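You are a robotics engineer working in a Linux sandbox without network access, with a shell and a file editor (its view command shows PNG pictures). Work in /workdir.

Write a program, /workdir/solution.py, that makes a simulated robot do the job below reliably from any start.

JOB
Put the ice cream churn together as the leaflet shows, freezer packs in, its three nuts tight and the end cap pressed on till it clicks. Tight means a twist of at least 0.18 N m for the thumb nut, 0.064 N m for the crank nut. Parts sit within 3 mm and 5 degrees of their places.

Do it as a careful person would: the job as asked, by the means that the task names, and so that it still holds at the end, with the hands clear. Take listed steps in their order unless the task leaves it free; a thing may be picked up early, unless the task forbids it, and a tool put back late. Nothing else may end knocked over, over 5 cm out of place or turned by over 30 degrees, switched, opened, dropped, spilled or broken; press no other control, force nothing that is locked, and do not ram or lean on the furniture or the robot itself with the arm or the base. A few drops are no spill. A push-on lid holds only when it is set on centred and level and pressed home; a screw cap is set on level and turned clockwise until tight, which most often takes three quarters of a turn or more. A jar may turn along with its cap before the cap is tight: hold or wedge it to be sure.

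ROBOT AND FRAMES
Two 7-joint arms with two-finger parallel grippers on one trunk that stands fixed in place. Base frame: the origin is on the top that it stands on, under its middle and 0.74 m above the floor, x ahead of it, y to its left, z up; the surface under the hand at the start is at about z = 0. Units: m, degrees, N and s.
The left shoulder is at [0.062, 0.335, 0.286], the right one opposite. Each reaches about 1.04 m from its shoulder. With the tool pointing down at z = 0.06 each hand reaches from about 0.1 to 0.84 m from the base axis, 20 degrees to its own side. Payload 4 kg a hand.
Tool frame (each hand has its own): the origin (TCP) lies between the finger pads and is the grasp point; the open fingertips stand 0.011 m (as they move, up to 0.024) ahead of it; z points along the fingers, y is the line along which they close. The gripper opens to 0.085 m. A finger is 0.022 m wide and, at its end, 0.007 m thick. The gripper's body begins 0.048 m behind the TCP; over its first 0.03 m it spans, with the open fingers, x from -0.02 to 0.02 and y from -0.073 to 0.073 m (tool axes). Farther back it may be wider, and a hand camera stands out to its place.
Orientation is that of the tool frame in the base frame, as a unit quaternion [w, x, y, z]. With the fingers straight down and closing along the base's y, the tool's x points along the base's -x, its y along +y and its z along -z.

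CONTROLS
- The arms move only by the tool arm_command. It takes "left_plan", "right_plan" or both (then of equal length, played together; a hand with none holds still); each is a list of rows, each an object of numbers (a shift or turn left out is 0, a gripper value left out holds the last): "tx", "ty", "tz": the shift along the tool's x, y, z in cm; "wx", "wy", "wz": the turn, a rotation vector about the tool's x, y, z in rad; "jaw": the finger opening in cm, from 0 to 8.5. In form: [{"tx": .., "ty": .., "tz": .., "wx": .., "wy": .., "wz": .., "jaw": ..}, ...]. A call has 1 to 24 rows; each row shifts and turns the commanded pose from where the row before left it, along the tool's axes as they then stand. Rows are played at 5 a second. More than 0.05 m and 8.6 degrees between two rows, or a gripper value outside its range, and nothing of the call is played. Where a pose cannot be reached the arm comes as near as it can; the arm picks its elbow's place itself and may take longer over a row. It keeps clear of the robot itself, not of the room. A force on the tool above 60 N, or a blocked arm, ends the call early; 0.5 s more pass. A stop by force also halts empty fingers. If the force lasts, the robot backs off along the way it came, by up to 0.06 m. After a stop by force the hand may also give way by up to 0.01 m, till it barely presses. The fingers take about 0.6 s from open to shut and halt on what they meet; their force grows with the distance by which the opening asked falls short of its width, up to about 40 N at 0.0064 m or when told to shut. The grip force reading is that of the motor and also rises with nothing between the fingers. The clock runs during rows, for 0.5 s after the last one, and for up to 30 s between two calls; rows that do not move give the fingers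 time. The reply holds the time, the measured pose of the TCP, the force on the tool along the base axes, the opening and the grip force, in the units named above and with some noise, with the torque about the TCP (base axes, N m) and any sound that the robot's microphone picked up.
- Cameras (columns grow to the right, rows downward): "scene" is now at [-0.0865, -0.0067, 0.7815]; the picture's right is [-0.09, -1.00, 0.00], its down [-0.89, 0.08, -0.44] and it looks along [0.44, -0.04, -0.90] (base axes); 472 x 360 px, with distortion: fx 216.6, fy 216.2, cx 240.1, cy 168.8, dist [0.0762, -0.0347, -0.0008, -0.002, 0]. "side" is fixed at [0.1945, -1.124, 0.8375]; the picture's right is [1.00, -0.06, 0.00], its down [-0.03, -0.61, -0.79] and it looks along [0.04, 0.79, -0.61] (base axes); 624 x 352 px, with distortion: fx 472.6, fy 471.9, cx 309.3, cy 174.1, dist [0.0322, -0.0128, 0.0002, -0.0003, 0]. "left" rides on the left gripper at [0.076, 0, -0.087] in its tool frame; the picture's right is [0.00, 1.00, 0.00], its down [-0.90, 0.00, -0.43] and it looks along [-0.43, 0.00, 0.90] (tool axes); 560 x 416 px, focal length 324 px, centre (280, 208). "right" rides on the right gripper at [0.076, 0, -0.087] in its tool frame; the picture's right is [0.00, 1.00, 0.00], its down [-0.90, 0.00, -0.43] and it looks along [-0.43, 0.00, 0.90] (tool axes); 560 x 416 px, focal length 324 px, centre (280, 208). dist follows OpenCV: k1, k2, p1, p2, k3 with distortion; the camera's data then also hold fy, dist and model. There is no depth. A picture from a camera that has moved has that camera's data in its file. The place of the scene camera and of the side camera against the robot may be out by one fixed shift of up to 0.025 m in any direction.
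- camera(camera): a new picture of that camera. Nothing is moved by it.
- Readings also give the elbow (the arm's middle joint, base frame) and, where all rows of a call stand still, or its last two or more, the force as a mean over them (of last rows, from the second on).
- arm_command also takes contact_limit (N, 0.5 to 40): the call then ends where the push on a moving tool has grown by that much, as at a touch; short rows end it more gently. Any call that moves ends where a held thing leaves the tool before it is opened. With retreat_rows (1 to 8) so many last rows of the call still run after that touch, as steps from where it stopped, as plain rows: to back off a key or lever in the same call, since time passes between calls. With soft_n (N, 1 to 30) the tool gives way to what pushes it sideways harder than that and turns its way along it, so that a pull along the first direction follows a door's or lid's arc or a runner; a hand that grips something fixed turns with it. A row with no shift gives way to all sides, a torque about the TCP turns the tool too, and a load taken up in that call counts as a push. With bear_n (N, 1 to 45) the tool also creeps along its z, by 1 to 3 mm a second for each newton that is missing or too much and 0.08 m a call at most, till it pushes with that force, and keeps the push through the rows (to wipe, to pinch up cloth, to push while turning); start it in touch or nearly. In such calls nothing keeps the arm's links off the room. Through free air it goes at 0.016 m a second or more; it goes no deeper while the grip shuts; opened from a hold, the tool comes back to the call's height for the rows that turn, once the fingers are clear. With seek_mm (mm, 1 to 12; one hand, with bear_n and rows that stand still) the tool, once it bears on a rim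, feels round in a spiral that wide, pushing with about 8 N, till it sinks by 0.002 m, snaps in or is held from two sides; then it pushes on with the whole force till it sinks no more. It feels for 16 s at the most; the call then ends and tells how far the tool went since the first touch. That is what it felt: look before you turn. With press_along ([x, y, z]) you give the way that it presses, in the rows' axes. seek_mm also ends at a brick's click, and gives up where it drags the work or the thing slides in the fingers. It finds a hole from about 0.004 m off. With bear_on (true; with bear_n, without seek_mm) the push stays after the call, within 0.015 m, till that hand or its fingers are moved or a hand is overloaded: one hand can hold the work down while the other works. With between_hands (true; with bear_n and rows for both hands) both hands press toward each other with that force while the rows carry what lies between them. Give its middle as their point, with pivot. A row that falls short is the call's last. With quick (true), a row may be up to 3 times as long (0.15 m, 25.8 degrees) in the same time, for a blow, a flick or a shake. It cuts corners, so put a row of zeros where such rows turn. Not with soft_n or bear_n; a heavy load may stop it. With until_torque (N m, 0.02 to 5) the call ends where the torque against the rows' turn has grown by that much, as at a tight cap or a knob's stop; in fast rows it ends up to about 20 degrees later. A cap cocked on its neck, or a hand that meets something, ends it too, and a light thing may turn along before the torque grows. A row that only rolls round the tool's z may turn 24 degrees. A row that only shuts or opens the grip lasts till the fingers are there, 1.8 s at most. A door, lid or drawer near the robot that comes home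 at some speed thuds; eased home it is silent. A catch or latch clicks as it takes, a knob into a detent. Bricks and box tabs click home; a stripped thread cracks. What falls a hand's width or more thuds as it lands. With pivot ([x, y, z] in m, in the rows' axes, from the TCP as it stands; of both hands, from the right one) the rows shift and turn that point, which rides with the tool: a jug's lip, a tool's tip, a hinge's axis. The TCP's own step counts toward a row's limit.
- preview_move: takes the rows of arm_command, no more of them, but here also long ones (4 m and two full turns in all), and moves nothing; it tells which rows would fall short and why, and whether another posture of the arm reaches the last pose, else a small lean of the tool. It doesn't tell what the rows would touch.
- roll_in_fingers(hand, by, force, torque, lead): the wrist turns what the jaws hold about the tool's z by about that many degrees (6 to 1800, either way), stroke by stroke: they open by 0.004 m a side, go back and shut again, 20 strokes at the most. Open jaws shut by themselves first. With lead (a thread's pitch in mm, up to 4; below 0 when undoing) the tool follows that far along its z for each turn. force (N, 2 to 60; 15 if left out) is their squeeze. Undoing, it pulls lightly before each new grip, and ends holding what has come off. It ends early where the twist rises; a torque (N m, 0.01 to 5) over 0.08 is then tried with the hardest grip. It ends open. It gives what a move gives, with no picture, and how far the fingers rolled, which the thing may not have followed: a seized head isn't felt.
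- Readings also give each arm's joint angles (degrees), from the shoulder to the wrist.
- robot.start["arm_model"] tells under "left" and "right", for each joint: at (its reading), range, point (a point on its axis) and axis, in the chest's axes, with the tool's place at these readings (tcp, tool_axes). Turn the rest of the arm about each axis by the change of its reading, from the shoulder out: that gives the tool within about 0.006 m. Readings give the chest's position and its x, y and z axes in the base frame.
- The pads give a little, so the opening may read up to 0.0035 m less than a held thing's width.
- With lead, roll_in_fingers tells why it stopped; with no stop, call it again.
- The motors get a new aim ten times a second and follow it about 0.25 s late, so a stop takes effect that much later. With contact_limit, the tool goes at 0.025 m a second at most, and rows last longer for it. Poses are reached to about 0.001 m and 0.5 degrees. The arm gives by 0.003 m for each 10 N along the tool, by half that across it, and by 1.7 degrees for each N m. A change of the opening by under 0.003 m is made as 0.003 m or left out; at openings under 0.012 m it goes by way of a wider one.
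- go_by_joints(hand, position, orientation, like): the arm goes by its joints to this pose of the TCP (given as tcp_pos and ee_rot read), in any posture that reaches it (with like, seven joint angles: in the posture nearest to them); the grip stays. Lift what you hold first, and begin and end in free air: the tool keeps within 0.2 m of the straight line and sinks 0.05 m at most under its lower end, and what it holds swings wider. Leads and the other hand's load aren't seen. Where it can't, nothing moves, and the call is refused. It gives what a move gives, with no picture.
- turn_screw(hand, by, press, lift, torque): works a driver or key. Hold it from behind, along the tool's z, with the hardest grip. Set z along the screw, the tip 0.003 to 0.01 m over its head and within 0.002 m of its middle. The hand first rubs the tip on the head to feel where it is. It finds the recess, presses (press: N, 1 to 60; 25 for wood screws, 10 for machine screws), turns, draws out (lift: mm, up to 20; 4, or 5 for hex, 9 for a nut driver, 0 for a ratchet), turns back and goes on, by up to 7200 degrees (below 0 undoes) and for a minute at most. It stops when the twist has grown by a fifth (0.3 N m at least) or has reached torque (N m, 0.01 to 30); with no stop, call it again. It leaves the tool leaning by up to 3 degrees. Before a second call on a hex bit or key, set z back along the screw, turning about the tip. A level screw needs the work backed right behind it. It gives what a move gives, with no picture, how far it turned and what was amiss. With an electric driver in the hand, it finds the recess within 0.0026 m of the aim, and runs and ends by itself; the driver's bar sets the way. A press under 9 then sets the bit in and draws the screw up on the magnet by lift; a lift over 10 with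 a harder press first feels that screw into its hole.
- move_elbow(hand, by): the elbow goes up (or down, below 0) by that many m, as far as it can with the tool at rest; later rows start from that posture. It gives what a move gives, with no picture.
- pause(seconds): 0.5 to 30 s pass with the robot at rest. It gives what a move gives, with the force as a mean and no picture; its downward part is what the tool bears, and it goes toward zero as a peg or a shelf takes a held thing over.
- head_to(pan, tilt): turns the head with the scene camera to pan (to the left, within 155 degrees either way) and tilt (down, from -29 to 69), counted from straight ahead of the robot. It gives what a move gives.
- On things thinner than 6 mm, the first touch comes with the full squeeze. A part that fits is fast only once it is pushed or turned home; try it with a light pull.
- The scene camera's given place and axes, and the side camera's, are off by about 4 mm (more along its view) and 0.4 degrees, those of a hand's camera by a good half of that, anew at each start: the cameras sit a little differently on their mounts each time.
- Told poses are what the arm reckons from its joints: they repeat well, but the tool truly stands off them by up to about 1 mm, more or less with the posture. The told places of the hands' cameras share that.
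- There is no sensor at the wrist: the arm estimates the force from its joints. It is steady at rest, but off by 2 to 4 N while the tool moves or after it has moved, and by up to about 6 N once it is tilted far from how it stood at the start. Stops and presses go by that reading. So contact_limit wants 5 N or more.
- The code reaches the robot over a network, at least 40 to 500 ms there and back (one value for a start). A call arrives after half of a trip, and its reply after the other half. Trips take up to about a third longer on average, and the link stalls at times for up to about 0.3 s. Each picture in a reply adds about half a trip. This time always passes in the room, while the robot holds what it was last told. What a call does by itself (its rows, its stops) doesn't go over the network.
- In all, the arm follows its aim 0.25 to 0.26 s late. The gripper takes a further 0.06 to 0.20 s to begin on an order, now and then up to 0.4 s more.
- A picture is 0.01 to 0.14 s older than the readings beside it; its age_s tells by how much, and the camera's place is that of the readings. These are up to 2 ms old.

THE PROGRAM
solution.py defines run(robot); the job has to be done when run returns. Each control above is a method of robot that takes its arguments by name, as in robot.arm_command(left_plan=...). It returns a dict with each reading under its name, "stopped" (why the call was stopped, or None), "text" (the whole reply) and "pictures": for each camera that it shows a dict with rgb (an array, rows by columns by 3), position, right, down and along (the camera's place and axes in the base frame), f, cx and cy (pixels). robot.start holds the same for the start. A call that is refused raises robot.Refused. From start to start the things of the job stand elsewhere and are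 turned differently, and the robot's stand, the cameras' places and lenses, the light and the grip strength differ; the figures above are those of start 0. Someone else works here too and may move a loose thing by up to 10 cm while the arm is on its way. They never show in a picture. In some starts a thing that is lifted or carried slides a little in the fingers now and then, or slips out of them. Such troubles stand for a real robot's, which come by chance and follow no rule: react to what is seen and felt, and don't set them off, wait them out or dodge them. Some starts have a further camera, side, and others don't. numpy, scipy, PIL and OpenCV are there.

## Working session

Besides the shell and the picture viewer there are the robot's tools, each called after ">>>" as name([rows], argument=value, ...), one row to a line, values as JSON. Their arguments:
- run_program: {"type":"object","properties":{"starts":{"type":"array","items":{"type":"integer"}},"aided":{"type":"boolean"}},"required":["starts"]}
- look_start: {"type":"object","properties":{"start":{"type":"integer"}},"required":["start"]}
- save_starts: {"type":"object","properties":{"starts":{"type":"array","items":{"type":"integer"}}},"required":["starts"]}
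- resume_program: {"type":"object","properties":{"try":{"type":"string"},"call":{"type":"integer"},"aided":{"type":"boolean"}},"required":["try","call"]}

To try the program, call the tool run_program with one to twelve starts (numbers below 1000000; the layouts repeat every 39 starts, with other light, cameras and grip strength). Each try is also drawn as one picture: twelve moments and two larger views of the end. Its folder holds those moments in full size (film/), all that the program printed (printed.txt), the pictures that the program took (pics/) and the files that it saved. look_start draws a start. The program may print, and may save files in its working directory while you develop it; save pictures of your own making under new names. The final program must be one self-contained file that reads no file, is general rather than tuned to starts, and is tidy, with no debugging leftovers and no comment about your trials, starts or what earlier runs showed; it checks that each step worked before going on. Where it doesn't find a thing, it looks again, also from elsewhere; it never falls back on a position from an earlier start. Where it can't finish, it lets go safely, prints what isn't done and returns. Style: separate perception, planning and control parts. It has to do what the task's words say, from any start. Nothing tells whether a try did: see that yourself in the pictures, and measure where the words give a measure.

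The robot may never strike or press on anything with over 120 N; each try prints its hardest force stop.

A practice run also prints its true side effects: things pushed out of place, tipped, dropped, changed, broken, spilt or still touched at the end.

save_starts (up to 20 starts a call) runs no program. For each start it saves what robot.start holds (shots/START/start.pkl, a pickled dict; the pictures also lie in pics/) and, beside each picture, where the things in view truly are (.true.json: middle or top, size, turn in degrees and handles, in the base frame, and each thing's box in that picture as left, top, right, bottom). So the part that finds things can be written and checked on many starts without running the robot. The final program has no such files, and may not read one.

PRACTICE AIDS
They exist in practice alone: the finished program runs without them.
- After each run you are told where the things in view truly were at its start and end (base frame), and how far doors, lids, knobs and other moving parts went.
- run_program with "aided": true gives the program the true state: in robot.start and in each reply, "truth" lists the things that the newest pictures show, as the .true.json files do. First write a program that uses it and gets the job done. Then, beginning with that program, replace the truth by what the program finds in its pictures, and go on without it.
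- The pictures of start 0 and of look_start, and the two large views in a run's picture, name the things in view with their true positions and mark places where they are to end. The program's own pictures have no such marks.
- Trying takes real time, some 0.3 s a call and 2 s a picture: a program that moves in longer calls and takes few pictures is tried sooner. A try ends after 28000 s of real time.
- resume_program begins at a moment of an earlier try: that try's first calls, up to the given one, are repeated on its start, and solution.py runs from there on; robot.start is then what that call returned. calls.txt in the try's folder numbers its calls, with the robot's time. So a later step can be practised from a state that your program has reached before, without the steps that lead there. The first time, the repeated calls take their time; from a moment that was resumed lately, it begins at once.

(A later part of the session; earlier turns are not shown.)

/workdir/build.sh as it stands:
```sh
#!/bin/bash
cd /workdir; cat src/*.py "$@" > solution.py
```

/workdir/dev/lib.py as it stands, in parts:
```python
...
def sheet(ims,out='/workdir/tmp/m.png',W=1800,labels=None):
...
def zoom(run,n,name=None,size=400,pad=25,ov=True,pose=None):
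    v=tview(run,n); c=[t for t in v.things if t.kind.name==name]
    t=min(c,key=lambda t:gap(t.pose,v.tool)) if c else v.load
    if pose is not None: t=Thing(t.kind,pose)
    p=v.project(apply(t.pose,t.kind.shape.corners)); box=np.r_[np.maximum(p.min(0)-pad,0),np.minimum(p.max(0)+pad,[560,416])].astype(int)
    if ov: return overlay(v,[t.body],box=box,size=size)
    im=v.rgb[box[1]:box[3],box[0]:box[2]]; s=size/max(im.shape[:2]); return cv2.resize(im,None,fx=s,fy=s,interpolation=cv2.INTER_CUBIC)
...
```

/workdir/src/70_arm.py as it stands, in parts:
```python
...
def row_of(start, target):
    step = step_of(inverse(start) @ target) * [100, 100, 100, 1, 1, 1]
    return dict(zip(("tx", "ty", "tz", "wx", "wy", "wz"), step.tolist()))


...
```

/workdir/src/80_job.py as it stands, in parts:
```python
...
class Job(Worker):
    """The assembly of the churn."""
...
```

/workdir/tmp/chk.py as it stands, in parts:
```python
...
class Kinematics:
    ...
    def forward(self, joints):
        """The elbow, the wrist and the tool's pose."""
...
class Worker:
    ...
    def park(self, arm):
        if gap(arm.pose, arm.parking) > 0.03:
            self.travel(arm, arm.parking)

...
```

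```bash
cd /workdir; grep -v "refit\|  roll\|contact_limit" runs/021_start93/log.txt | cut -c1-210
```

```text
== step 15 crank call 400 t 0 real 0 rss 102
  plan left [323.1 -236.9 43.0] pitch 0 hold 0 cost 2.17 final 0.3s
  update v1 crank True [0.3 1.9 -2.4][-1.0 1.5 -0.1] tilt 0.000362 score 0.751
  update v2 crank True [-0.2 -1.3 1.8][-1.8 0.6 -0.0] tilt 1.88 score 0.764
  plan left [324.4 -234.8 40.8] pitch 0 hold 0 cost 2.25 final 0.3s
  close left w 22
  grip 411 w 22 [-1.0 -0.3 0.8][-0.0 -0.0 -0.2]
  inhand v3 [-3.0 -0.2 2.9][0.6 -1.1 0.8] sup 0.698 201
  lower True short -1.14 [0.2 0.4 -1.1][-0.1 0.2 0.3]
  measure v4 crank [-0.4 -0.6 1.2][-1.3 1.6 -1.6] sup 0.718 265
== step 16 crank grip call 422 t 1432 real 84 rss 126
  plan left [261.0 -242.0 30.5] pitch 0 hold 0 cost 0.488 final 1.1s
  update v5 crank grip True [0.4 0.9 0.0][-0.0 0.0 -0.0] tilt 0.000337 score 0.621
  plan left [261.4 -241.2 30.5] pitch 0 hold 0 cost 0.498 final 1.1s
  close left w 23.2
  grip 428 w 23.2 [-0.5 -0.3 0.7][0.4 0.2 -0.1]
  inhand v6 [0.1 0.0 -0.7][0.0 -0.2 -0.0] sup 0.718 214
  lower True short -1.53 [1.7 0.5 -1.5][0.5 -0.1 -0.0]
  measure v7 crank grip [-1.2 -0.9 -0.9][-1.4 0.7 -0.0] sup 0.739 128
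== step 17 crank nut call 439 t 1468 real 165 rss 126
  plan left [132.6 4.2 12.1] pitch -38 hold 0 cost 5.92 to [310.0 -140.0 8.0] tilt 0 1.8s
  update v8 crank nut True [0.4 1.4 1.3][0.4 -5.6 3.9] tilt 27.3 score 0.851
  update v9 crank nut True [1.1 1.4 1.7][0.5 -6.1 4.3] tilt 27.9 score 0.823
  plan left [132.8 5.2 13.4] pitch -45 hold 0 cost 5.73 to [310.0 -140.0 8.0] tilt 0 1.6s
  close left w 25.5
  grip 450 w 25.5 [0.4 -0.5 0.3][0.1 0.0 0.2]
  inhand v10 [-0.9 -0.0 0.3][-0.2 -1.9 -0.0] sup 0.784 137
  plan right [310.0 -140.0 16.6] pitch 0 hold 0 cost 1.37 final 0.2s
  update v11 crank nut True [0.9 -1.0 0.0][-0.0 0.0 0.0] tilt 0.000142 score 0.81
  plan right [310.9 -141.0 16.7] pitch 0 hold 0 cost 0.47 final 0.2s
  close right w 25.5
  grip 467 w 25.5 [-0.0 0.3 0.1][-0.0 0.1 -0.0]
  inhand v12 [0.0 0.1 0.2][-0.1 -0.1 0.0] sup 0.677 161
  lower True short 6.62 [-0.3 0.7 6.6][-0.0 0.2 -0.0]
  inhand v13 [-0.1 -0.0 0.0][-0.0 -0.4 0.0] sup 0.656 163
  close left w 23.5
  # 496 roll r {'by': 540, 'force': 15, 'torque': 0.09, 'lead': 1.0} F [0.3 -0.5 0.3]  fingers rolled: 11.0|strokes: 2|stopped: the twist at the wrist rose to the torque asked for
  # 499 roll r {'by': 60, 'force': 15, 'torque': 0.1215, 'lead': 1.0} F [-0.6 -0.5 -0.3]  fingers rolled: 11.0|strokes: 2|stopped: the twist at the wrist rose to the torque asked for
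  measure v19 crank nut [0.6 0.2 0.4][-0.1 0.3 -0.0] sup 0.689 126
== step 18 end cap call 503 t 1806 real 1846 rss 189
  plan right [370.4 -290.9 11.2] pitch 0 hold 0 cost 1.16 final 0.3s
  update v20 end cap True [-1.1 -0.7 -4.7][22.3 -3.1 -1.2] tilt 0.000135 score 0.716
  plan right [369.0 -294.3 7.1] pitch 0 hold 0 cost 1.16 final 0.3s
  update v21 end cap True [0.9 2.8 14.3][-3.2 -179.4 0.7] tilt 179 score 0.761
  update v22 end cap True [0.1 -0.2 -0.4][0.3 0.2 -0.4] tilt 179 score 0.761
  plan left [369.9 -291.7 6.8] pitch -120 hold 0 cost 16 to [363.3 -297.6 13.2] tilt 90 12.3s
  update v23 end cap True [0.2 1.2 0.4][-0.9 -1.5 -0.6] tilt 179 score 0.734
  plan left [370.2 -290.6 7.2] pitch -120 hold 0 cost 14.8 to [364.6 -295.4 13.2] tilt 90 9.8s
  close left w 18
  grip 521 w 18 [-0.4 -0.2 -0.2][-0.4 0.3 0.4]
  REFUSED go_by_joints it found no way there; nothing moved
  TROUBLE 523 v23 the left arm refused a move: it found no way there; nothing moved
  swing left [60.5 53.2 3.6 112.9 17.1 -48.8 -7.9] [71.3 48.0 0.0 81.9 33.0 28.0 121.8]
  REFUSED go_by_joints it found no way there; nothing moved
  TROUBLE 525 v23 the left arm refused a move: it found no way there; nothing moved
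  swing left [60.0 48.9 3.0 113.6 18.0 -45.1 -8.6] [71.3 48.0 0.0 81.9 33.0 28.0 121.8]
  REFUSED go_by_joints it found no way there; nothing moved
  TROUBLE 526 v23 the left arm refused a move: it found no way there; nothing moved
  swing left [60.0 48.9 3.0 113.6 18.0 -45.1 -8.6] [71.3 50.8 0.0 82.7 37.1 25.0 117.2]
  REFUSED go_by_joints it found no way there; nothing moved
  TROUBLE 527 v23 the left arm refused a move: it found no way there; nothing moved
  swing left [60.0 48.9 3.0 113.6 18.0 -45.1 -8.6] [71.3 50.8 0.0 82.7 37.1 25.0 117.2]
  TROUBLE 527 v23 the left arm finds no way
  REFUSED go_by_joints it found no way there; nothing moved
  TROUBLE 528 v23 the left arm refused a move: it found no way there; nothing moved
  swing left [60.0 48.9 3.0 113.6 18.0 -45.1 -8.6] [72.8 42.0 0.0 102.2 57.5 18.4 94.1]
  REFUSED go_by_joints it found no way there; nothing moved
  TROUBLE 530 v23 the left arm refused a move: it found no way there; nothing moved
  swing left [60.1 44.7 3.1 113.6 19.6 -41.3 -10.6] [72.8 38.7 0.0 101.2 48.1 21.0 104.2]
  REFUSED go_by_joints it found no way there; nothing moved
  TROUBLE 531 v23 the left arm refused a move: it found no way there; nothing moved
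  swing left [60.1 44.7 3.1 113.6 19.6 -41.3 -10.6] [72.8 42.0 0.0 102.2 57.5 18.4 94.1]
  REFUSED go_by_joints it found no way there; nothing moved
  TROUBLE 532 v23 the left arm refused a move: it found no way there; nothing moved
  swing left [60.1 44.7 3.1 113.6 19.6 -41.3 -10.6] [72.8 42.0 0.0 102.2 57.5 18.4 94.1]
  TROUBLE 532 v23 the left arm finds no way
  inhand v24 [0.1 -0.1 -0.3][-0.0 -0.6 -0.0] sup 0.751 112
== step 18 end cap call 538 t 1906 real 1993 rss 189
  plan right [330.0 -220.0 16.8] pitch 60 hold 1 cost 15.9 to [410.0 -200.0 11.5] tilt 0 2.9s
  update v25 end cap True [7.1 -18.6 -8.8][-58.8 -77.3 65.9] tilt 8.18e-05 score 0.686
  plan left [335.9 -231.6 15.1] pitch 0 hold 0 cost 1.49 final 0.4s
  update v26 end cap True [0.7 -1.7 -0.0][-0.0 0.0 0.0] tilt 8.3e-05 score 0.738
  plan left [336.6 -233.2 15.1] pitch 0 hold 0 cost 0.735 final 0.4s
  close left w 17.7
  grip 554 w 17.7 [-0.2 -0.2 0.2][0.1 0.1 0.3]
  inhand v27 [1.0 -0.0 -3.6][0.1 -0.3 -0.0] sup 0.69 127
  lower False short 8.68 [2.6 -0.8 8.7][-0.0 -0.6 0.0]
  inhand v28 [0.5 0.0 -0.7][0.0 -0.3 0.0] sup 0.681 128
  lower False short 9.98 [1.1 0.2 10.0][0.2 0.1 -0.0]
  # 570 arm_ l {'bear_n': 9, 'seek_mm': 3} F [0.3 -1.1 5.6]  the left tool went since the first touch: [0.0, 0.0001, -0.0018]
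  press 9 False [-0.3 0.0 -1.6][0.1 0.1 0.1] [0.1 -0.7 3.4]
  lower False short 7.98 [0.2 0.6 8.0][-0.1 0.1 0.0]
  inhand v29 [0.1 -0.0 -0.1][-0.1 -0.0 -0.0] sup 0.689 128
  lower False short 9.01 [2.2 -0.4 9.0][-0.4 -0.8 0.0]
  # 582 arm_ l {'bear_n': 9, 'seek_mm': 6} F [-0.6 -0.5 6.8]  the left tool went since the first touch: [-0.005, 0.0012, -0.0008]
  press 9 False [-5.3 1.2 -0.3][0.3 -0.1 0.0] [-0.8 -0.2 3.2]
  TROUBLE 584 v29 the end cap does not go into its place
  inhand v30 [0.0 0.0 -0.0][-0.0 -0.4 0.0] sup 0.729 128
== step 18 end cap call 591 t 2051 real 2459 rss 189
  plan left [330.0 500.0 15.1] pitch 0 hold 0 cost 0.777 final 0.4s
  update v31 end cap True [-0.6 -0.3 0.0][-0.0 0.0 0.0] tilt 8.27e-05 score 0.761
  plan left [329.4 499.7 15.1] pitch 0 hold 0 cost 0.775 final 0.4s
  close left w 18
  grip 597 w 18 [-0.1 -0.5 -0.0][0.0 -0.1 -0.0]
  inhand v32 [0.9 -0.1 -3.4][-0.0 -0.2 -0.0] sup 0.683 127
  lower False short 8.7 [1.9 -0.3 8.7][-0.1 -0.5 0.0]
  inhand v33 [0.6 -0.0 -0.8][-0.1 -0.4 0.0] sup 0.691 128
  lower False short 10.5 [0.8 0.2 10.5][-0.2 -0.2 0.0]
  # 613 arm_ l {'bear_n': 9, 'seek_mm': 3} F [0.0 -0.3 6.1]  the left tool went since the first touch: [0.0005, 0.0012, -0.0024]
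  press 9 False [-0.4 1.7 -1.9][-0.1 0.1 0.1] [0.4 -0.9 3.1]
  lower False short 9.02 [1.2 -0.4 9.0][0.0 -0.0 -0.0]
  inhand v34 [-0.1 -0.0 0.1][-0.1 -0.0 0.0] sup 0.683 129
  lower False short 10.3 [1.3 -0.2 10.3][0.0 -0.4 0.0]
  # 624 arm_ l {'bear_n': 9, 'seek_mm': 6} F [0.7 -0.9 4.9]  the left tool went since the first touch: [-0.0059, 0.0024, -0.0013]
  press 9 False [-6.4 2.7 -1.2][-0.1 0.2 -0.1] [0.3 -1.3 2.0]
  lower False short 8.31 [0.6 -0.3 8.3][-0.0 -0.1 0.0]
  TROUBLE 628 v34 the end cap does not go into its place
  inhand v35 [0.1 -0.0 -0.0][0.0 -0.0 0.0] sup 0.692 129
== step 18 end cap call 635 t 2164 real 2916 rss 189
  plan left [330.0 500.0 15.1] pitch 0 hold 0 cost 0.785 final 0.4s
  update v36 end cap True [-2.3 -1.7 14.3][156.5 -88.1 1.2] tilt 179 score 0.778
  update v37 end cap True [0.1 -0.0 -0.4][-0.6 0.5 -2.1] tilt 179 score 0.773
  plan left [327.8 498.1 14.9] pitch -135 hold 0 cost 17.1 to [333.5 506.1 22.6] tilt 90 13.8s
  update v38 end cap True [0.5 -0.4 0.5][1.5 0.1 0.3] tilt 180 score 0.777
  plan left [328.3 497.9 15.3] pitch 128 hold 0 cost 17 to [335.4 495.4 22.0] tilt 90 11.6s
  close left w 18
  grip 648 w 18 [-0.5 0.0 0.4][0.1 -0.4 -0.2]
  inhand v39 [-1.0 -0.1 2.2][-0.0 3.1 0.0] sup 0.826 109
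  plan left [330.0 500.0 16.8] pitch 60 hold 1 cost 14.1 to [470.0 500.0 3.5] tilt 0 2.4s
  update v40 end cap True [-0.3 -3.1 -0.0][1.7 1.7 -0.1] tilt 87.6 score 0.621
  update v41 end cap True [-0.3 -2.9 -0.1][1.2 1.1 0.7] tilt 88.4 score 0.619
  plan left [329.7 497.0 16.9] pitch 60 hold 1 cost 13.5 to [470.0 500.0 3.4] tilt 0 2.6s
  close left w 17.7
  grip 665 w 17.7 [-0.1 -0.1 -0.3][0.1 0.5 0.1]
  inhand v42 [0.1 -0.0 -0.6][-0.0 2.5 -0.0] sup 0.848 124
  plan left [470.0 500.0 7.1] pitch 0 hold 0 cost 1.77 final 1.3s
  update v43 end cap True [0.4 -0.1 0.0][0.0 0.0 -0.0] tilt 7.95e-05 score 0.741
  plan left [470.4 499.9 7.1] pitch 0 hold 0 cost 0.708 final 0.3s
  close left w 18
  grip 683 w 18 [-0.1 0.7 0.8][-0.0 0.1 -0.0]
  inhand v44 [-0.1 -0.0 -0.5][0.0 -0.6 -0.0] sup 0.761 125
  lower True short -0.948 [1.2 0.3 -0.9][-0.3 -0.4 0.0]
  # 693 arm_ l {} F [4.8 2.4 12.1]  heard: snap
  press 20 True [1.9 0.2 -4.4][-0.1 -0.1 0.0] [4.8 2.4 12.1]
  measure v45 end cap [0.0 -0.7 1.6][-0.8 0.4 -0.0] sup 0.733 100
== end 697 t 2346 real 3274 rss 189
```

```bash
cd /workdir; grep -h -A2 REFUSED runs/01[7-9]*/log.txt runs/021*/log.txt | grep swing | uniq | awk '!s[$2 int($4/8) int($7/8) int($8/8) int($14/8) int($15/8)]++' | head -40; grep -h REFUSED runs/0*/log.txt | cut -c1-150| sort | uniq -c; cat src/50_kinematics.py; sed -n 1,200p dev/lib.py | grep -n "^def \|^class "
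```

```text
  swing left [-37.2 38.5 0.0 95.4 32.0 19.0 -40.7] [-41.7 27.9 0.0 122.7 96.1 -48.8 -38.1]
  swing right [28.3 27.7 3.8 98.1 -39.6 47.2 -90.8] [59.9 57.4 -0.0 64.2 -81.6 -8.8 76.7]
  swing right [29.1 25.6 4.9 95.5 -37.5 51.2 -94.3] [59.9 59.9 -0.0 64.9 -63.2 -9.8 58.1]
  swing right [30.2 22.0 6.5 89.1 -33.8 59.6 -100.9] [59.9 59.9 -0.0 64.9 -63.2 -9.8 58.1]
  swing right [40.5 36.6 -3.8 68.4 -63.4 32.7 -7.5] [59.9 55.2 -0.0 63.1 -103.2 -9.0 98.6]
  swing left [81.2 37.1 -4.9 97.6 17.9 46.1 81.1] [55.5 37.4 0.0 123.4 84.8 -39.8 -27.4]
  swing left [70.4 35.5 1.3 110.4 44.1 4.2 34.3] [55.5 37.4 0.0 123.4 84.8 -39.8 -27.4]
  swing left [45.9 22.4 -32.8 95.7 29.8 37.1 54.1] [57.2 42.8 0.0 120.6 80.0 -39.7 -23.3]
  swing left [45.5 19.1 -38.8 61.4 21.3 73.3 66.9] [66.1 40.7 0.0 131.7 38.8 -39.0 -6.6]
  swing right [19.7 27.2 0.5 95.2 -46.6 56.2 -78.4] [48.1 59.7 -0.0 39.7 -40.0 40.6 53.7]
  swing right [20.2 25.2 1.2 92.4 -44.8 59.8 -82.2] [48.1 62.5 -0.0 44.8 -47.0 34.9 62.5]
  swing right [20.9 22.1 2.2 85.4 -41.7 67.5 -89.6] [48.1 64.3 -0.0 46.3 -50.9 32.6 67.2]
  swing right [22.4 26.8 3.4 95.5 -47.9 55.9 -79.5] [48.0 60.0 -0.0 38.5 -39.2 41.7 52.7]
  swing right [24.0 19.8 6.3 66.4 -39.1 83.6 -104.7] [48.0 61.2 -0.0 41.5 -42.5 38.5 56.9]
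  swing left [46.2 12.6 -2.6 106.2 0.6 62.4 6.5] [77.3 40.4 0.0 69.0 -6.4 51.4 17.8]
  swing left [46.1 10.8 -2.8 102.5 0.5 67.9 6.5] [77.3 42.0 0.0 71.8 -6.8 47.0 18.5]
  swing left [45.7 8.4 -3.1 93.9 0.4 78.8 6.6] [77.3 42.0 0.0 71.8 -6.8 47.0 18.5]
  swing left [45.5 8.1 -3.6 72.3 0.5 100.7 6.6] [77.3 39.1 0.0 65.8 -6.0 55.9 17.2]
  swing left [45.5 8.1 -3.6 72.3 0.5 100.7 6.6] [77.3 42.0 0.0 71.8 -6.8 47.0 -161.5]
  swing left [45.6 9.0 -3.7 65.7 0.6 106.5 6.4] [77.3 42.0 0.0 71.8 -6.8 47.0 -161.5]
  swing left [45.6 9.0 -3.7 65.7 0.6 106.5 6.4] [77.3 39.1 0.0 65.8 -6.0 55.9 -162.8]
  swing right [58.9 59.6 -3.3 56.3 -24.2 42.6 -125.5] [73.8 56.9 -0.0 88.6 -26.3 -27.5 16.4]
  swing right [59.3 57.5 -2.4 55.0 -23.8 45.9 -127.0] [73.8 56.9 -0.0 88.6 -26.3 -27.5 16.4]
  swing right [59.9 54.2 -0.8 50.5 -22.9 53.3 -130.4] [73.8 53.6 -0.0 88.8 -29.3 -24.7 19.8]
  swing right [60.7 51.9 1.7 32.8 -21.3 72.0 -137.8] [73.8 47.4 -0.0 88.0 -39.1 -18.9 30.3]
  swing left [67.8 53.4 10.7 113.7 12.5 -49.7 -12.7] [71.4 47.8 0.0 82.5 33.8 27.6 121.5]
  swing left [67.4 49.0 10.2 114.2 13.7 -45.9 -13.1] [71.4 47.8 0.0 82.5 33.8 27.6 121.5]
  swing left [67.5 40.6 10.3 113.9 16.9 -37.5 -15.6] [71.4 45.2 0.0 81.2 30.2 30.8 125.6]
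  swing left [62.1 26.2 2.4 108.3 25.0 -17.5 -21.1] [71.4 40.8 0.0 77.6 24.7 38.0 132.2]
  swing left [62.1 26.2 2.4 108.3 25.0 -17.5 -21.1] [72.9 41.9 0.0 102.7 59.2 18.2 92.9]
  swing right [-25.4 46.6 -3.3 127.0 -47.7 52.0 -8.2] [2.8 42.1 -0.0 110.5 -28.6 61.1 158.9]
  swing right [-25.0 41.5 -2.5 127.1 -45.6 55.9 -12.1] [2.8 38.3 -0.0 109.8 -27.5 65.0 156.5]
  swing right [-24.2 31.8 -1.5 125.8 -42.0 64.5 -20.2] [2.8 34.7 -0.0 108.7 -26.6 69.1 154.2]
  swing left [60.5 53.2 3.6 112.9 17.1 -48.8 -7.9] [71.3 48.0 0.0 81.9 33.0 28.0 121.8]
  swing left [60.0 48.9 3.0 113.6 18.0 -45.1 -8.6] [71.3 48.0 0.0 81.9 33.0 28.0 121.8]
  swing left [60.0 48.9 3.0 113.6 18.0 -45.1 -8.6] [72.8 42.0 0.0 102.2 57.5 18.4 94.1]
  swing left [60.1 44.7 3.1 113.6 19.6 -41.3 -10.6] [72.8 38.7 0.0 101.2 48.1 21.0 104.2]
  swing left [60.1 44.7 3.1 113.6 19.6 -41.3 -10.6] [72.8 42.0 0.0 102.2 57.5 18.4 94.1]
     69   REFUSED go_by_joints it found no way there; nothing moved


# ======================================================================================
# Planning: postures of the arms
# ======================================================================================

def pointing(heading, pitch=0.0):
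    """Tool axes with the camera side toward heading; pitch swings the fingers to that side."""
    return turn("z", heading) @ turn("y", -pitch) @ turn("x", 180)


class Kinematics:
    """An arm whose seven joints turn about z, y, z, y, z, y and z of the link before them."""

    AXES = "zyzyzyz"
    MARGIN = np.array([6, 6, 6, 4, 6, 4, 10])

    def __init__(self, model, chest):
        points = np.r_[np.array(model["point"])[1::2], [model["tcp"]]] + chest
        self.shoulder = points[0]
        self.lengths = np.linalg.norm(np.diff(points, axis=0), axis=1)
        self.low, self.high = np.array(model["range"]).T + [self.MARGIN, -self.MARGIN]
        frame, self.signs = np.eye(4), []
        for name, axis, angle in zip(self.AXES, model["axis"], model["at"]):
            self.signs.append(np.sign(frame[:3, "xyz".index(name)] @ axis))
            frame = frame @ turn(name, self.signs[-1] * angle)
        self.flange = inverse(frame) @ make_pose(np.array(model["tool_axes"]).T, 0)

    def forward(self, joints):
        """The elbow, the wrist and the tool's pose."""
        frame, points = shift(*self.shoulder), []
        for index, (name, angle) in enumerate(zip(self.AXES, joints * np.array(self.signs))):
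            frame = frame @ turn(name, angle)
            if name == "y":
                frame = frame @ shift(z=self.lengths[index // 2])
                points.append(frame[:3, 3])
        return points[0], points[1], frame @ self.flange

    def solve(self, tool, near=np.zeros(7)):
        """Joint angles for a pose of the tool, or None if it is out of reach.

        The elbow is up, and the wrist is turned the way that is nearer to a given posture.
        """
        upper, fore, hand = self.lengths
        reach = tool[:3, 3] - hand * tool[:3, 2] - self.shoulder
        distance = np.linalg.norm(reach)
        if not 0.25 < distance < upper + fore - 0.02 or np.hypot(*reach[:2]) < 0.07:
            return None
        bend = np.arccos((distance ** 2 - upper ** 2 - fore ** 2) / (2 * upper * fore))
        lean = np.arccos(reach[2] / distance) - np.arctan2(fore * np.sin(bend),
                                                           upper + fore * np.cos(bend))
        swivel, lean, bend = bearing(reach), np.degrees(lean), np.degrees(bend)
        wrist = inverse(turn("z", swivel) @ turn("y", lean + bend)) @ tool @ self.flange.T
        twist = near[4] * self.signs[4]
        twist += wrap(bearing(wrist[:2, 2]) - twist, 180)
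        wrist = turn("z", -twist) @ wrist
        nod = bearing(wrist[[2, 0], 2])
        roll = bearing((turn("y", -nod) @ wrist)[:2, 0])
        joints = np.array([swivel, lean, 0, bend, twist, nod, roll]) * self.signs
        fits = (joints > self.low).all() and (joints < self.high).all()
        return joints if fits and abs(swivel) < 130 else None

    def strain(self, joints):
        """A cost that grows near the limits of the joints."""
        margin = np.minimum(joints - self.low, self.high - joints)
        return (np.maximum(1 - margin / [20, 20, 20, 12, 20, 20, 50], 0) ** 2).sum()

    def hulls(self, joints, opening):
        """Convex pieces of the whole arm: base, upper arm, forearm and those of the hand."""
        elbow, wrist, tool = self.forward(joints)
        chain = [self.shoulder * [1, 1, 0], self.shoulder, elbow, wrist]
        links = [rod(a, b + 0.04 * unit(b - a), LINK_RADIUS, 22) for a, b in zip(chain, chain[1:])]
        return links + [apply(tool, hull) for hull in hand_hulls(opening)]
3:def loadsrc(g,upto='99'):
10:def rawview(d,h,width=0.0853,mount=None):
15:def loadview(f,h=None,width=None,mounts=None):
19:def overlay(view,items,scale=4,pad=12,box=None,grip=True,size=None):
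36:def sheet(ims,out='/workdir/tmp/m.png',W=1800,labels=None):
46:def pview(f):
49:def survey(s): return [pview(f) for f in sorted(glob.glob(SURV[s]+'/v??.pkl'))]
51:def tview(run,n):
56:def show(run,ns,ov=True,scale=1.0,W=1700):
62:def zoom(run,n,name=None,size=400,pad=25,ov=True,pose=None):
69:def sub(f,a,b,n=1):
71:def crop(run,n,p,r=0.04,size=300):
75:def crops(run,ns,p,r=0.04,size=300): return [(n,im) for n in ns if (im:=crop(run,n,p,r,size)) is not None]
76:def csheet(items,W=1500): sheet([i for _,i in items],labels=[n for n,_ in items],W=W)
```

```bash
cd /workdir/dev; cat lib.py; cat ../src/30_fit.py
```

```text
import glob,pickle,sys,time,json
import numpy as np, cv2
def loadsrc(g,upto='99'):
    for f in sorted(glob.glob('/workdir/src/*.py')):
        if f.split('/')[-1][:2]<=upto: exec(compile(open(f).read(),f,'exec'),g)
loadsrc(globals())
from PIL import Image
np.set_printoptions(precision=4,suppress=True,linewidth=170)
TOLD={'left':make_pose((turn('z',90)@turn('x',-25.46))[:3,:3],[0.0748,0.0012,-0.0870]),'right':make_pose((turn('z',90)@turn('x',-25.48))[:3,:3],[0.0767,0.00095,-0.0861])}
def rawview(d,h,width=0.0853,mount=None):
    R=np.array([d['right'],d['down'],d['along']]).T; u,s,vt=np.linalg.svd(R)
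    cam=make_pose(u@vt,d['position']); tool=cam@inverse(TOLD[h])
    v=View(np.ascontiguousarray(d['rgb']),cam if mount is None else tool@mount,d['f'],(d['cx']-0.5,d['cy']-0.5),tool,width); v.hand=h
    return v
def loadview(f,h=None,width=None,mounts=None):
    d=pickle.load(open(f,'rb')); h=h or d['hand']
    if width is None: width=d['width'] if 'width' in d else d['state'].get(h+'_width',0.0853)
    return rawview(d,h,width,mounts and mounts[h])
def overlay(view,items,scale=4,pad=12,box=None,grip=True,size=None):
    pts=[]
    for it in items:
        sh,pose=it[:2]
        c=Contours(sh,pose,view,(gripper_bodies(view) if grip else [])+[i[:2] for i in items if i is not it],2,3000); pts.append(c.pixels)
    allp=np.concatenate(pts)
    if box is None:
        if len(allp)==0: allp=np.array([[0,0],[559,415.]])
        box=np.r_[np.maximum(allp.min(0)-pad,0),np.minimum(allp.max(0)+pad,[560,416])].astype(int)
    im=view.rgb[box[1]:box[3],box[0]:box[2]]
    if size: scale=size/max(im.shape[:2])
    im=cv2.resize(im,None,fx=scale,fy=scale,interpolation=cv2.INTER_CUBIC)
    cols=[(0,255,0),(255,0,255),(0,255,255),(255,255,0)]
    for k,p in enumerate(pts):
        for u in p:
            q=((u-box[:2]+0.5)*scale-0.5).round().astype(int); cv2.rectangle(im,tuple(q),tuple(q+(scale>2)),cols[k%4],-1)
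    return im
def sheet(ims,out='/workdir/tmp/m.png',W=1800,labels=None):
    x=y=h=0; pos=[]
    for im in ims:
        if x+im.shape[1]>W and x: x=0;y+=h;h=0
        pos.append((x,y)); x+=im.shape[1]+2; h=max(h,im.shape[0]+2)
    S=np.zeros((y+h,max(p[0]+i.shape[1] for p,i in zip(pos,ims)),3),np.uint8)
    for k,((x,y),im) in enumerate(zip(pos,ims)):
        S[y:y+im.shape[0],x:x+im.shape[1]]=im
        if labels: cv2.putText(S,str(labels[k]),(x+2,y+12),0,0.42,(255,255,0),1,cv2.LINE_AA)
    Image.fromarray(S).save(out)
def pview(f):
    d=pickle.load(open(f,'rb')); v=View(d['rgb'],d['camera'],d['focal'],d['centre'],d['tool'],d['opening']); v.side=d.get('side'); return v
SURV={int(p.split('start')[1]):p for p in glob.glob('/workdir/runs/009_start*')+glob.glob('/workdir/runs/010_start*')}
def survey(s): return [pview(f) for f in sorted(glob.glob(SURV[s]+'/v??.pkl'))]
ALLT=pickle.load(open('/workdir/tmp/allt.pkl','rb'))
def tview(run,n):
    d=pickle.load(open(f'/workdir/runs/{run}/v{n:03d}.pkl','rb')); v=View(d['rgb'],d['camera'],d['focal'],d['centre'],d['tool'],d['opening'])
    K={k.name:k for k in SEARCH_ORDER}
    v.side,v.tint,v.robot=d['side'],d['tint'],d['robot']; v.things=[Thing(K[n],p) for n,p in d['things']]
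    v.load=d['load'] and Thing(K[d['load'][0]],v.tool@d['load'][1]); return v
def show(run,ns,ov=True,scale=1.0,W=1700):
    ims=[]
    for n in ns:
        v=tview(run,n); items=[t.body for t in v.things if t.kind.loose and v.frames(v.project(t.middle[None]),-150)[0]]+([v.load.body] if v.load else [])
        ims.append(overlay(v,items,scale=scale,box=np.array([0,0,560,416])) if ov and items else cv2.resize(v.rgb,None,fx=scale,fy=scale,interpolation=cv2.INTER_AREA if scale<1 else cv2.INTER_CUBIC))
    sheet(ims,W=W,labels=ns)
def zoom(run,n,name=None,size=400,pad=25,ov=True,pose=None):
    v=tview(run,n); c=[t for t in v.things if t.kind.name==name]
    t=min(c,key=lambda t:gap(t.pose,v.tool)) if c else v.load
    if pose is not None: t=Thing(t.kind,pose)
    p=v.project(apply(t.pose,t.kind.shape.corners)); box=np.r_[np.maximum(p.min(0)-pad,0),np.minimum(p.max(0)+pad,[560,416])].astype(int)
    if ov: return overlay(v,[t.body],box=box,size=size)
    im=v.rgb[box[1]:box[3],box[0]:box[2]]; s=size/max(im.shape[:2]); return cv2.resize(im,None,fx=s,fy=s,interpolation=cv2.INTER_CUBIC)
def sub(f,a,b,n=1):
    f='/workdir/src/'+f; s=open(f).read(); assert s.count(a)>=1,(f,a); assert n==0 or s.count(a)==n,(f,a,s.count(a)); open(f,'w').write(s.replace(a,b))
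def crop(run,n,p,r=0.04,size=300):
    v=tview(run,n) if isinstance(n,int) else n; p=np.array(p,float); u=v.project(p[None])[0]; h=r*v.focal/np.linalg.norm(v.camera[:3,3]-p)
    if not(0<u[0]<560 and 0<u[1]<416): return None
    s=size/(2*h); return cv2.warpAffine(v.rgb,np.array([[s,0,size/2-s*u[0]],[0,s,size/2-s*u[1]]]),(size,size),flags=cv2.INTER_CUBIC)
def crops(run,ns,p,r=0.04,size=300): return [(n,im) for n in ns if (im:=crop(run,n,p,r,size)) is not None]
def csheet(items,W=1500): sheet([i for _,i in items],labels=[n for n,_ in items],W=W)


# ======================================================================================
# Perception: fitting shapes to the edges in pictures
# ======================================================================================

class View:
    """A picture with the pose of its camera (x right, y down, z along the view)."""

    def __init__(self, rgb, camera, focal, centre, tool=None, opening=0.0):
        self.rgb, self.camera, self.focal, self.centre = rgb, camera, focal, np.array(centre)
        self.tool, self.opening = tool, opening
        self.tint, self.robot = None, []

    @property
    def eye(self):
        return self.camera[:3, 3]

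    def local(self, points):
        return (points - self.eye) @ self.camera[:3, :3]

    def project(self, points):
        """Pixels of points; the middle of the first pixel is at (0, 0)."""
        local = self.local(points)
        return local[..., :2] / np.maximum(local[..., 2:], 0.01) * self.focal + self.centre

    def ray(self, pixel):
        return unit(self.camera[:3, :3] @ np.r_[(pixel - self.centre) / self.focal, 1])

    def at_height(self, pixel, height):
        ray = self.ray(pixel)
        return self.eye + ray * (height - self.eye[2]) / min(ray[2], -0.05)

    def frames(self, pixels, margin=0):
        size = np.array(self.rgb.shape[1::-1])
        return ((pixels >= margin) & (pixels <= size - 1 - margin)).all(-1)

    def hidden(self, points, bodies, slack=1.5 * MM):
        """Which points lie behind one of the bodies, given as (shape, pose)."""
        covered = np.zeros(len(points), bool)
        for shape, pose in bodies:
            eye = apply(inverse(pose), self.eye)
            rays = apply(inverse(pose), points) - eye
            reach = np.linalg.norm(rays, axis=1)
            along = np.clip(rays @ (shape.middle - eye) / reach ** 2, 0, 1)
            miss = np.linalg.norm(eye + along[:, None] * rays - shape.middle, axis=1)
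            near = np.flatnonzero((miss < shape.radius) & ~covered)
            if not len(near):
                continue
            a, b, c = (shape.triangles - eye).transpose(1, 0, 2)
            planes = np.stack([np.cross(b, c), np.cross(c, a), np.cross(a, b)])
            volume = (planes[0] * a).sum(1)
            front = volume < -1e-13
            planes = (planes[:, front] / volume[front, None]).astype(np.float32)
            u, v, w = planes @ rays[near].T.astype(np.float32)
            beyond = (reach[near] / (reach[near] - slack)).astype(np.float32)
            covered[near] = ((np.minimum(np.minimum(u, v), w) >= 0) & (u + v + w > beyond)).any(0)
        return covered


class Contours:
    """The lines of a shape that show in a view, and the edge strength found across them."""

    STEP = 0.5
    PLAIN = 0.12

    def __init__(self, shape, pose, view, blockers, reach, most=500):
        points, tangents = shape.contours(apply(inverse(pose), view.eye))
        points, tangents = apply(pose, points), tangents @ pose[:3, :3].T
        pixels = view.project(points)
        length = np.linalg.norm(view.project(points + shape.spacing * tangents) - pixels, axis=1)
        share = np.minimum(length / 2.5, 1) * view.frames(pixels, 3)
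        share *= min(1, 2 * most / max(share.sum(), 1))
        keep = np.flatnonzero(np.diff(np.floor(np.cumsum(share)), prepend=0) > 0)
        keep = keep[~view.hidden(points[keep], [(shape, pose), *blockers])]
        points, tangents, self.pixels = points[keep], tangents[keep], pixels[keep]
        along = unit(view.project(points + 1e-4 * tangents) - self.pixels)
        self.normals = along[:, ::-1] * [-1, 1]
        self.points, self.view = points, view
        local = view.local(points)
        slope = np.c_[self.normals, -(self.normals * local[:, :2]).sum(1) / local[:, 2]]
        slope = (slope * view.focal / local[:, 2:]) @ view.camera[:3, :3].T
        lever = points - apply(pose, shape.middle)
        self.jacobian = np.c_[slope, np.cross(lever, slope)]
        self.strength = self._strength(view.rgb, along, reach)

    def _strength(self, rgb, along, reach):
        """Contrast of edges parallel to each line, at half-pixel steps across it."""
        offsets = np.arange(-reach - 1, reach + 1.1, self.STEP)
        if not len(along):
            return np.zeros((0, len(offsets) - 4), np.float32)
        line = self.pixels[:, None] + offsets[:, None] * self.normals[:, None]
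        grid = np.concatenate([line + k * along[:, None] for k in (-1.2, 0, 1.2)])
        colours = cv2.remap(rgb, grid.astype(np.float32), None, cv2.INTER_CUBIC,
                            borderMode=cv2.BORDER_REPLICATE).astype(np.float32)
        before, on, after = colours.reshape(3, len(along), -1, 3)
        mean = (before + on + after) / 3
        mix = np.float32([[0.33, 0.9, 0.5], [0.34, -0.9, 0.5], [0.33, 0, -1]])
        across = (((mean[:, 3:-1] - mean[:, 1:-3]) @ mix) ** 2).sum(-1)
        lengthwise = ((((after - before)[:, 2:-2] / 2.4) @ mix) ** 2).sum(-1)
        level = mean.mean((1, 2))[:, None] + 25
        return np.sqrt(np.maximum(across - 2 * lengthwise, 0)) / level * 4


def softened(strength):
    return strength / (strength + Contours.PLAIN)


def search_step(strength, jacobian, spread, random):
    """A cross-entropy search for the step within spread that lays the lines on the most edges."""
    count, width = strength.shape
    rows = np.arange(count)[:, None] * width
    value = softened(strength)
    value -= 0.5 * value.mean(1, keepdims=True)
    scaled = (jacobian @ spread / Contours.STEP).astype(np.float32)
    mean, root = np.zeros(spread.shape[1]), np.eye(spread.shape[1])
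    for _ in range(5):
        blur = np.sqrt(((scaled @ root) ** 2).sum(1).mean()) / 4
        table = cv2.GaussianBlur(value, (0, 1), max(blur, 0.5), borderType=cv2.BORDER_CONSTANT)
        table[:, [0, -1]] = 0
        steps = mean + random.standard_normal((200, len(mean))) @ root.T
        steps[0] = mean
        columns = np.clip(scaled @ steps.T.astype(np.float32) + width / 2, 0, width - 1)
        scores = table.ravel()[rows + columns.astype(int)].mean(0) - 0.002 * (steps ** 2).sum(1)
        best = steps[np.argsort(-scores)[:20]]
        mean = best[:8].mean(0)
        root = np.linalg.cholesky((best - mean).T @ (best - mean) / 20 + 0.1 * root @ root.T)
    return mean


def nearest_edges(strength, expected, tolerance):
    """Offset in pixels and weight of the best edge near the expected offset on each line."""
    count, width = strength.shape
    offsets = (np.arange(1, width - 1) - (width - 1) / 2) * Contours.STEP
    left, middle, right = strength[:, :-2], strength[:, 1:-1], strength[:, 2:]
    peaks = (middle >= left) & (middle > right)
    weights = softened(middle) ** 2 * peaks
    weights = weights * np.exp(-0.5 * ((offsets - expected[:, None]) / tolerance) ** 2)
    best = np.arange(count), weights.argmax(1)
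    curve = np.minimum(left[best] - 2 * middle[best] + right[best], -1e-6)
    fine = np.clip((left[best] - right[best]) / (2 * curve), -0.5, 0.5)
    return offsets[best[1]] + fine * Contours.STEP, weights[best]


def freedom(slide, lift, lean, spin, axis=UP):
    """How far a fit may move a pose: across and along an axis, and in degrees off and about it."""
    basis = swing(UP, axis)[:3, :3]
    spread = np.zeros((6, 6))
    spread[:3, :3] = basis * [slide, slide, lift]
    spread[3:, 3:] = basis * np.radians([lean, lean, spin])
    return spread


@dataclass
class Fit:
    pose: np.ndarray
    support: float
    count: int


def clearest(fits):
    """The best supported of some fits, leaving out those that show too little of their shape."""
    return max(fits, key=lambda fit: fit.support * (fit.count > 50))


def fit_shape(shape, pose, views, spread, blockers=(), search=True, rounds=2):
    """Move the pose, within about spread, till the shape's lines lie on edges in all views."""
    random = np.random.default_rng(1)
    start, total = pose, np.zeros(6)
    pivot = shift(*apply(pose, shape.middle))
    support, count = 0.0, 0
    for stage in range(-search, rounds):
        nearest = max(min(np.linalg.norm(pivot[:3, 3] - view.eye) for view in views), 0.05)
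        travel = np.abs(spread[:3]).max() + 0.6 * np.abs(spread[3:]).max() * shape.radius
        wide = int(np.clip(2.5 * travel * views[0].focal / nearest, 4, 24))
        lines = [Contours(shape, pose, view, [*blockers, *gripper_bodies(view)],
                          wide if stage < 0 else 4, 250 if stage < 0 else 500) for view in views]
        strength = np.concatenate([line.strength for line in lines])
        jacobian = np.concatenate([line.jacobian for line in lines])
        count = len(strength)
        if count < 12:
            return Fit(start, 0.0, count)
        if stage < 0:
            total = search_step(strength, jacobian, spread, random)
        else:
            scaled, step = jacobian @ spread, np.zeros(6)
            for tolerance in (1.3, 1.0, 0.7, 0.7):
                offsets, weights = nearest_edges(strength, scaled @ step, tolerance)
                weighted = scaled.T * weights * min(1, 60 / count)
                step = np.linalg.solve(weighted @ scaled + np.eye(6), weighted @ offsets - total)
            total = total + step
            support = float(np.sqrt(weights).mean())
        pose = pivot @ nudge(spread @ total) @ inverse(pivot) @ start
    return Fit(pose, support, count)
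```

```bash
cd /workdir; cat > dev/x_ref.py <<'EOF'


def run(robot):
    job = Job(robot)
    L, R = job.arms
    job.park(L); job.park(R)
    T = [(L, [-41.7, 27.9, 0.0, 122.7, 96.1, -48.8, -38.1]), (R, [59.9, 57.4, -0.0, 64.2, -81.6, -8.8, 76.7]),
         (L, [55.5, 37.4, 0.0, 123.4, 84.8, -39.8, -27.4]), (L, [66.1, 40.7, 0.0, 131.7, 38.8, -39.0, -6.6]),
         (R, [48.1, 59.7, -0.0, 39.7, -40.0, 40.6, 53.7]), (L, [77.3, 40.4, 0.0, 69.0, -6.4, 51.4, 17.8]),
         (R, [73.8, 56.9, -0.0, 88.6, -26.3, -27.5, 16.4]), (L, [71.3, 48.0, 0.0, 81.9, 33.0, 28.0, 121.8]),
         (L, [72.8, 42.0, 0.0, 102.2, 57.5, 18.4, 94.1]), (R, [2.8, 42.1, -0.0, 110.5, -28.6, 61.1, 158.9]),
         (L, [60.0, 48.9, 3.0, 113.6, 18.0, -45.1, -8.6])]
    for arm, q in T:
        e, w, tool = arm.kinematics.forward(np.array(q))
        r = robot.preview_move(**{arm.side + '_plan': [row_of(arm.pose, tool)]})
        print(arm.side, q, 'elbow', e.round(2), 'wrist', w.round(2), 'tool', tool[:3, 3].round(2))
        print('    ', '|'.join(l for l in r['text'].split('\n') if not l.startswith(('left_', 'right_', 'time', 'chest', 'head')))[:600])
EOF
./build.sh dev/x_ref.py
```

```text
(no output)
```

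>>> run_program(starts=[93])

```text
start 93: the program ran to its end; ended at 22 s after 14 calls; force stops 0; side effects: none; picture: runs/022_start93/film.png
truly, at the start (base frame, m): churn tub middle [0.244, 0.166, 0.084], turned 177.0 degrees; cream can middle [0.399, 0.491, 0.067], turned 178.0 degrees; dasher shaft middle [0.412, 0.35, 0.101], turned -90.0 degrees; paddle middle [0.19, -0.11, 0.022], turned -45.0 degrees; paddle middle [0.29, -0.11, 0.022], turned -45.0 degrees; paddle middle [0.453, -0.107, 0.02], turned 101.0 degrees; can lid middle [0.171, 0.453, 0.019], turned -86.0 degrees; freezer pack middle [0.17, 0.35, 0.063], turned -90.0 degrees; freezer pack middle [0.414, 0.231, 0.027], turned 80.0 degrees; freezer pack middle [0.261, 0.506, 0.063], turned 173.0 degrees; freezer pack middle [0.299, 0.45, 0.063], turned 93.0 degrees; bridge middle [0.29, -0.015, 0.022], turned 0.0 degrees; bushing middle [0.175, -0.185, 0.017], turned -90.0 degrees; crank middle [0.324, -0.236, 0.04], turned 90.0 degrees; crank grip middle [0.261, -0.241, 0.031], turned 62.0 degrees; thumb nut middle [0.073, 0.418, 0.007], turned 8.0 degrees
truly, at the end (base frame, m): churn tub middle [0.244, 0.166, 0.084], turned 177.0 degrees; cream can middle [0.399, 0.491, 0.067], turned 178.0 degrees; dasher shaft middle [0.412, 0.35, 0.101], turned -90.0 degrees; paddle middle [0.19, -0.11, 0.022], turned -45.0 degrees; paddle middle [0.29, -0.11, 0.022], turned -45.0 degrees; paddle middle [0.453, -0.107, 0.02], turned 101.0 degrees; can lid middle [0.171, 0.453, 0.019], turned -86.0 degrees; freezer pack middle [0.17, 0.35, 0.063], turned -90.0 degrees; freezer pack middle [0.414, 0.231, 0.027], turned 80.0 degrees; freezer pack middle [0.261,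 0.506, 0.063], turned 173.0 degrees; freezer pack middle [0.299, 0.45, 0.063], turned 93.0 degrees; bridge middle [0.29, -0.015, 0.022], turned 0.0 degrees; bushing middle [0.175, -0.185, 0.017], turned -90.0 degrees; crank middle [0.324, -0.236, 0.04], turned 90.0 degrees; crank grip middle [0.261, -0.241, 0.031], turned 62.0 degrees; thumb nut middle [0.073, 0.418, 0.007], turned 8.0 degrees
left [-41.7, 27.9, 0.0, 122.7, 96.1, -48.8, -38.1] elbow [0.21 0.47 0.66] wrist [0.32 0.57 0.38] tool [0.54 0.45 0.19]
     every row is in reach
right [59.9, 57.4, -0.0, 64.2, -81.6, -8.8, 76.7] elbow [ 0.24 -0.03  0.51] wrist [0.38 0.2  0.35] tool [0.55 0.41 0.19]
     every row is in reach
left [55.5, 37.4, 0.0, 123.4, 84.8, -39.8, -27.4] elbow [0.21 0.12 0.62] wrist [0.27 0.04 0.32] tool [ 0.16 -0.15  0.1 ]
     left hand would fall short: row 1 (row 1: joint 6, 7 at its end (1 is at the shoulder); short by 0.13 m and 26.0 degrees; another posture of the arm reaches the last pose)
left [66.1, 40.7, 0.0, 131.7, 38.8, -39.0, -6.6] elbow [0.17 0.08 0.6 ] wrist [0.19 0.05 0.29] tool [ 0.15 -0.17  0.07]
     left hand would fall short: row 1 (row 1: the arm would meet the robot's body; short by 0.486 m and 90.0 degrees; another posture of the arm reaches the last pose)
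right [48.1, 59.7, -0.0, 39.7, -40.0, 40.6, 53.7] elbow [ 0.31 -0.06  0.5 ] wrist [0.51 0.17 0.45] tool [0.56 0.41 0.26]
     every row is in reach
left [77.3, 40.4, 0.0, 69.0, -6.4, 51.4, 17.8] elbow [0.12 0.07 0.61] wrist [ 0.19 -0.22  0.5 ] tool [ 0.18 -0.33  0.21]
     left hand would fall short: row 1 (row 1: the arm would meet the other arm; short by 0.04 m and 6.0 degrees; no clear posture reaches the last pose from here; it does with the tool turned by [-21.0, 21.0, -7.0] degrees about the base axes)
right [73.8, 56.9, -0.0, 88.6, -26.3, -27.5, 16.4] elbow [0.16 0.   0.52] wrist [0.21 0.18 0.26] tool [0.35 0.41 0.1 ]
     every row is in reach
left [71.3, 48.0, 0.0, 81.9, 33.0, 28.0, 121.8] elbow [0.16 0.04 0.57] wrist [ 0.24 -0.19  0.37] tool [ 0.36 -0.29  0.1 ]
     every row is in reach
left [72.8, 42.0, 0.0, 102.2, 57.5, 18.4, 94.1] elbow [0.15 0.07 0.6 ] wrist [ 0.2  -0.11  0.34] tool [ 0.32 -0.21  0.07]
     every row is in reach
right [2.8, 42.1, -0.0, 110.5, -28.6, 61.1, 158.9] elbow [ 0.35 -0.32  0.6 ] wrist [ 0.49 -0.31  0.32] tool [ 0.34 -0.19  0.08]
     every row is in reach
left [60.0, 48.9, 3.0, 113.6, 18.0, -45.1, -8.6] elbow [0.22 0.06 0.56] wrist [ 0.28 -0.01  0.26] tool [ 0.37 -0.27  0.11]
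     left hand would fall short: row 1 (row 1: joint 4 at its end (1 is at the shoulder); short by 0.505 m and 72.0 degrees; another posture of the arm reaches the last pose)
```

```bash
cd /workdir; ./build.sh dev/trace.py; cd dev; cat > c1.py <<'EOF'
from lib import *
R='021_start93'
ims=[];lab=[]
for n in (20,21,23,25,26,31,36,37,43):
    ims.append(zoom(R,n,'end cap',260,12,ov=False)); lab.append(n)
for n in (27,28,32,44):
    ims.append(zoom(R,n,None,260,12,ov=False)); lab.append(n)
    ims.append(zoom(R,n,None,260,12,ov=True)); lab.append(n)
sheet(ims,labels=lab,W=1600)
EOF
python c1.py
```

```text
(no output)
```

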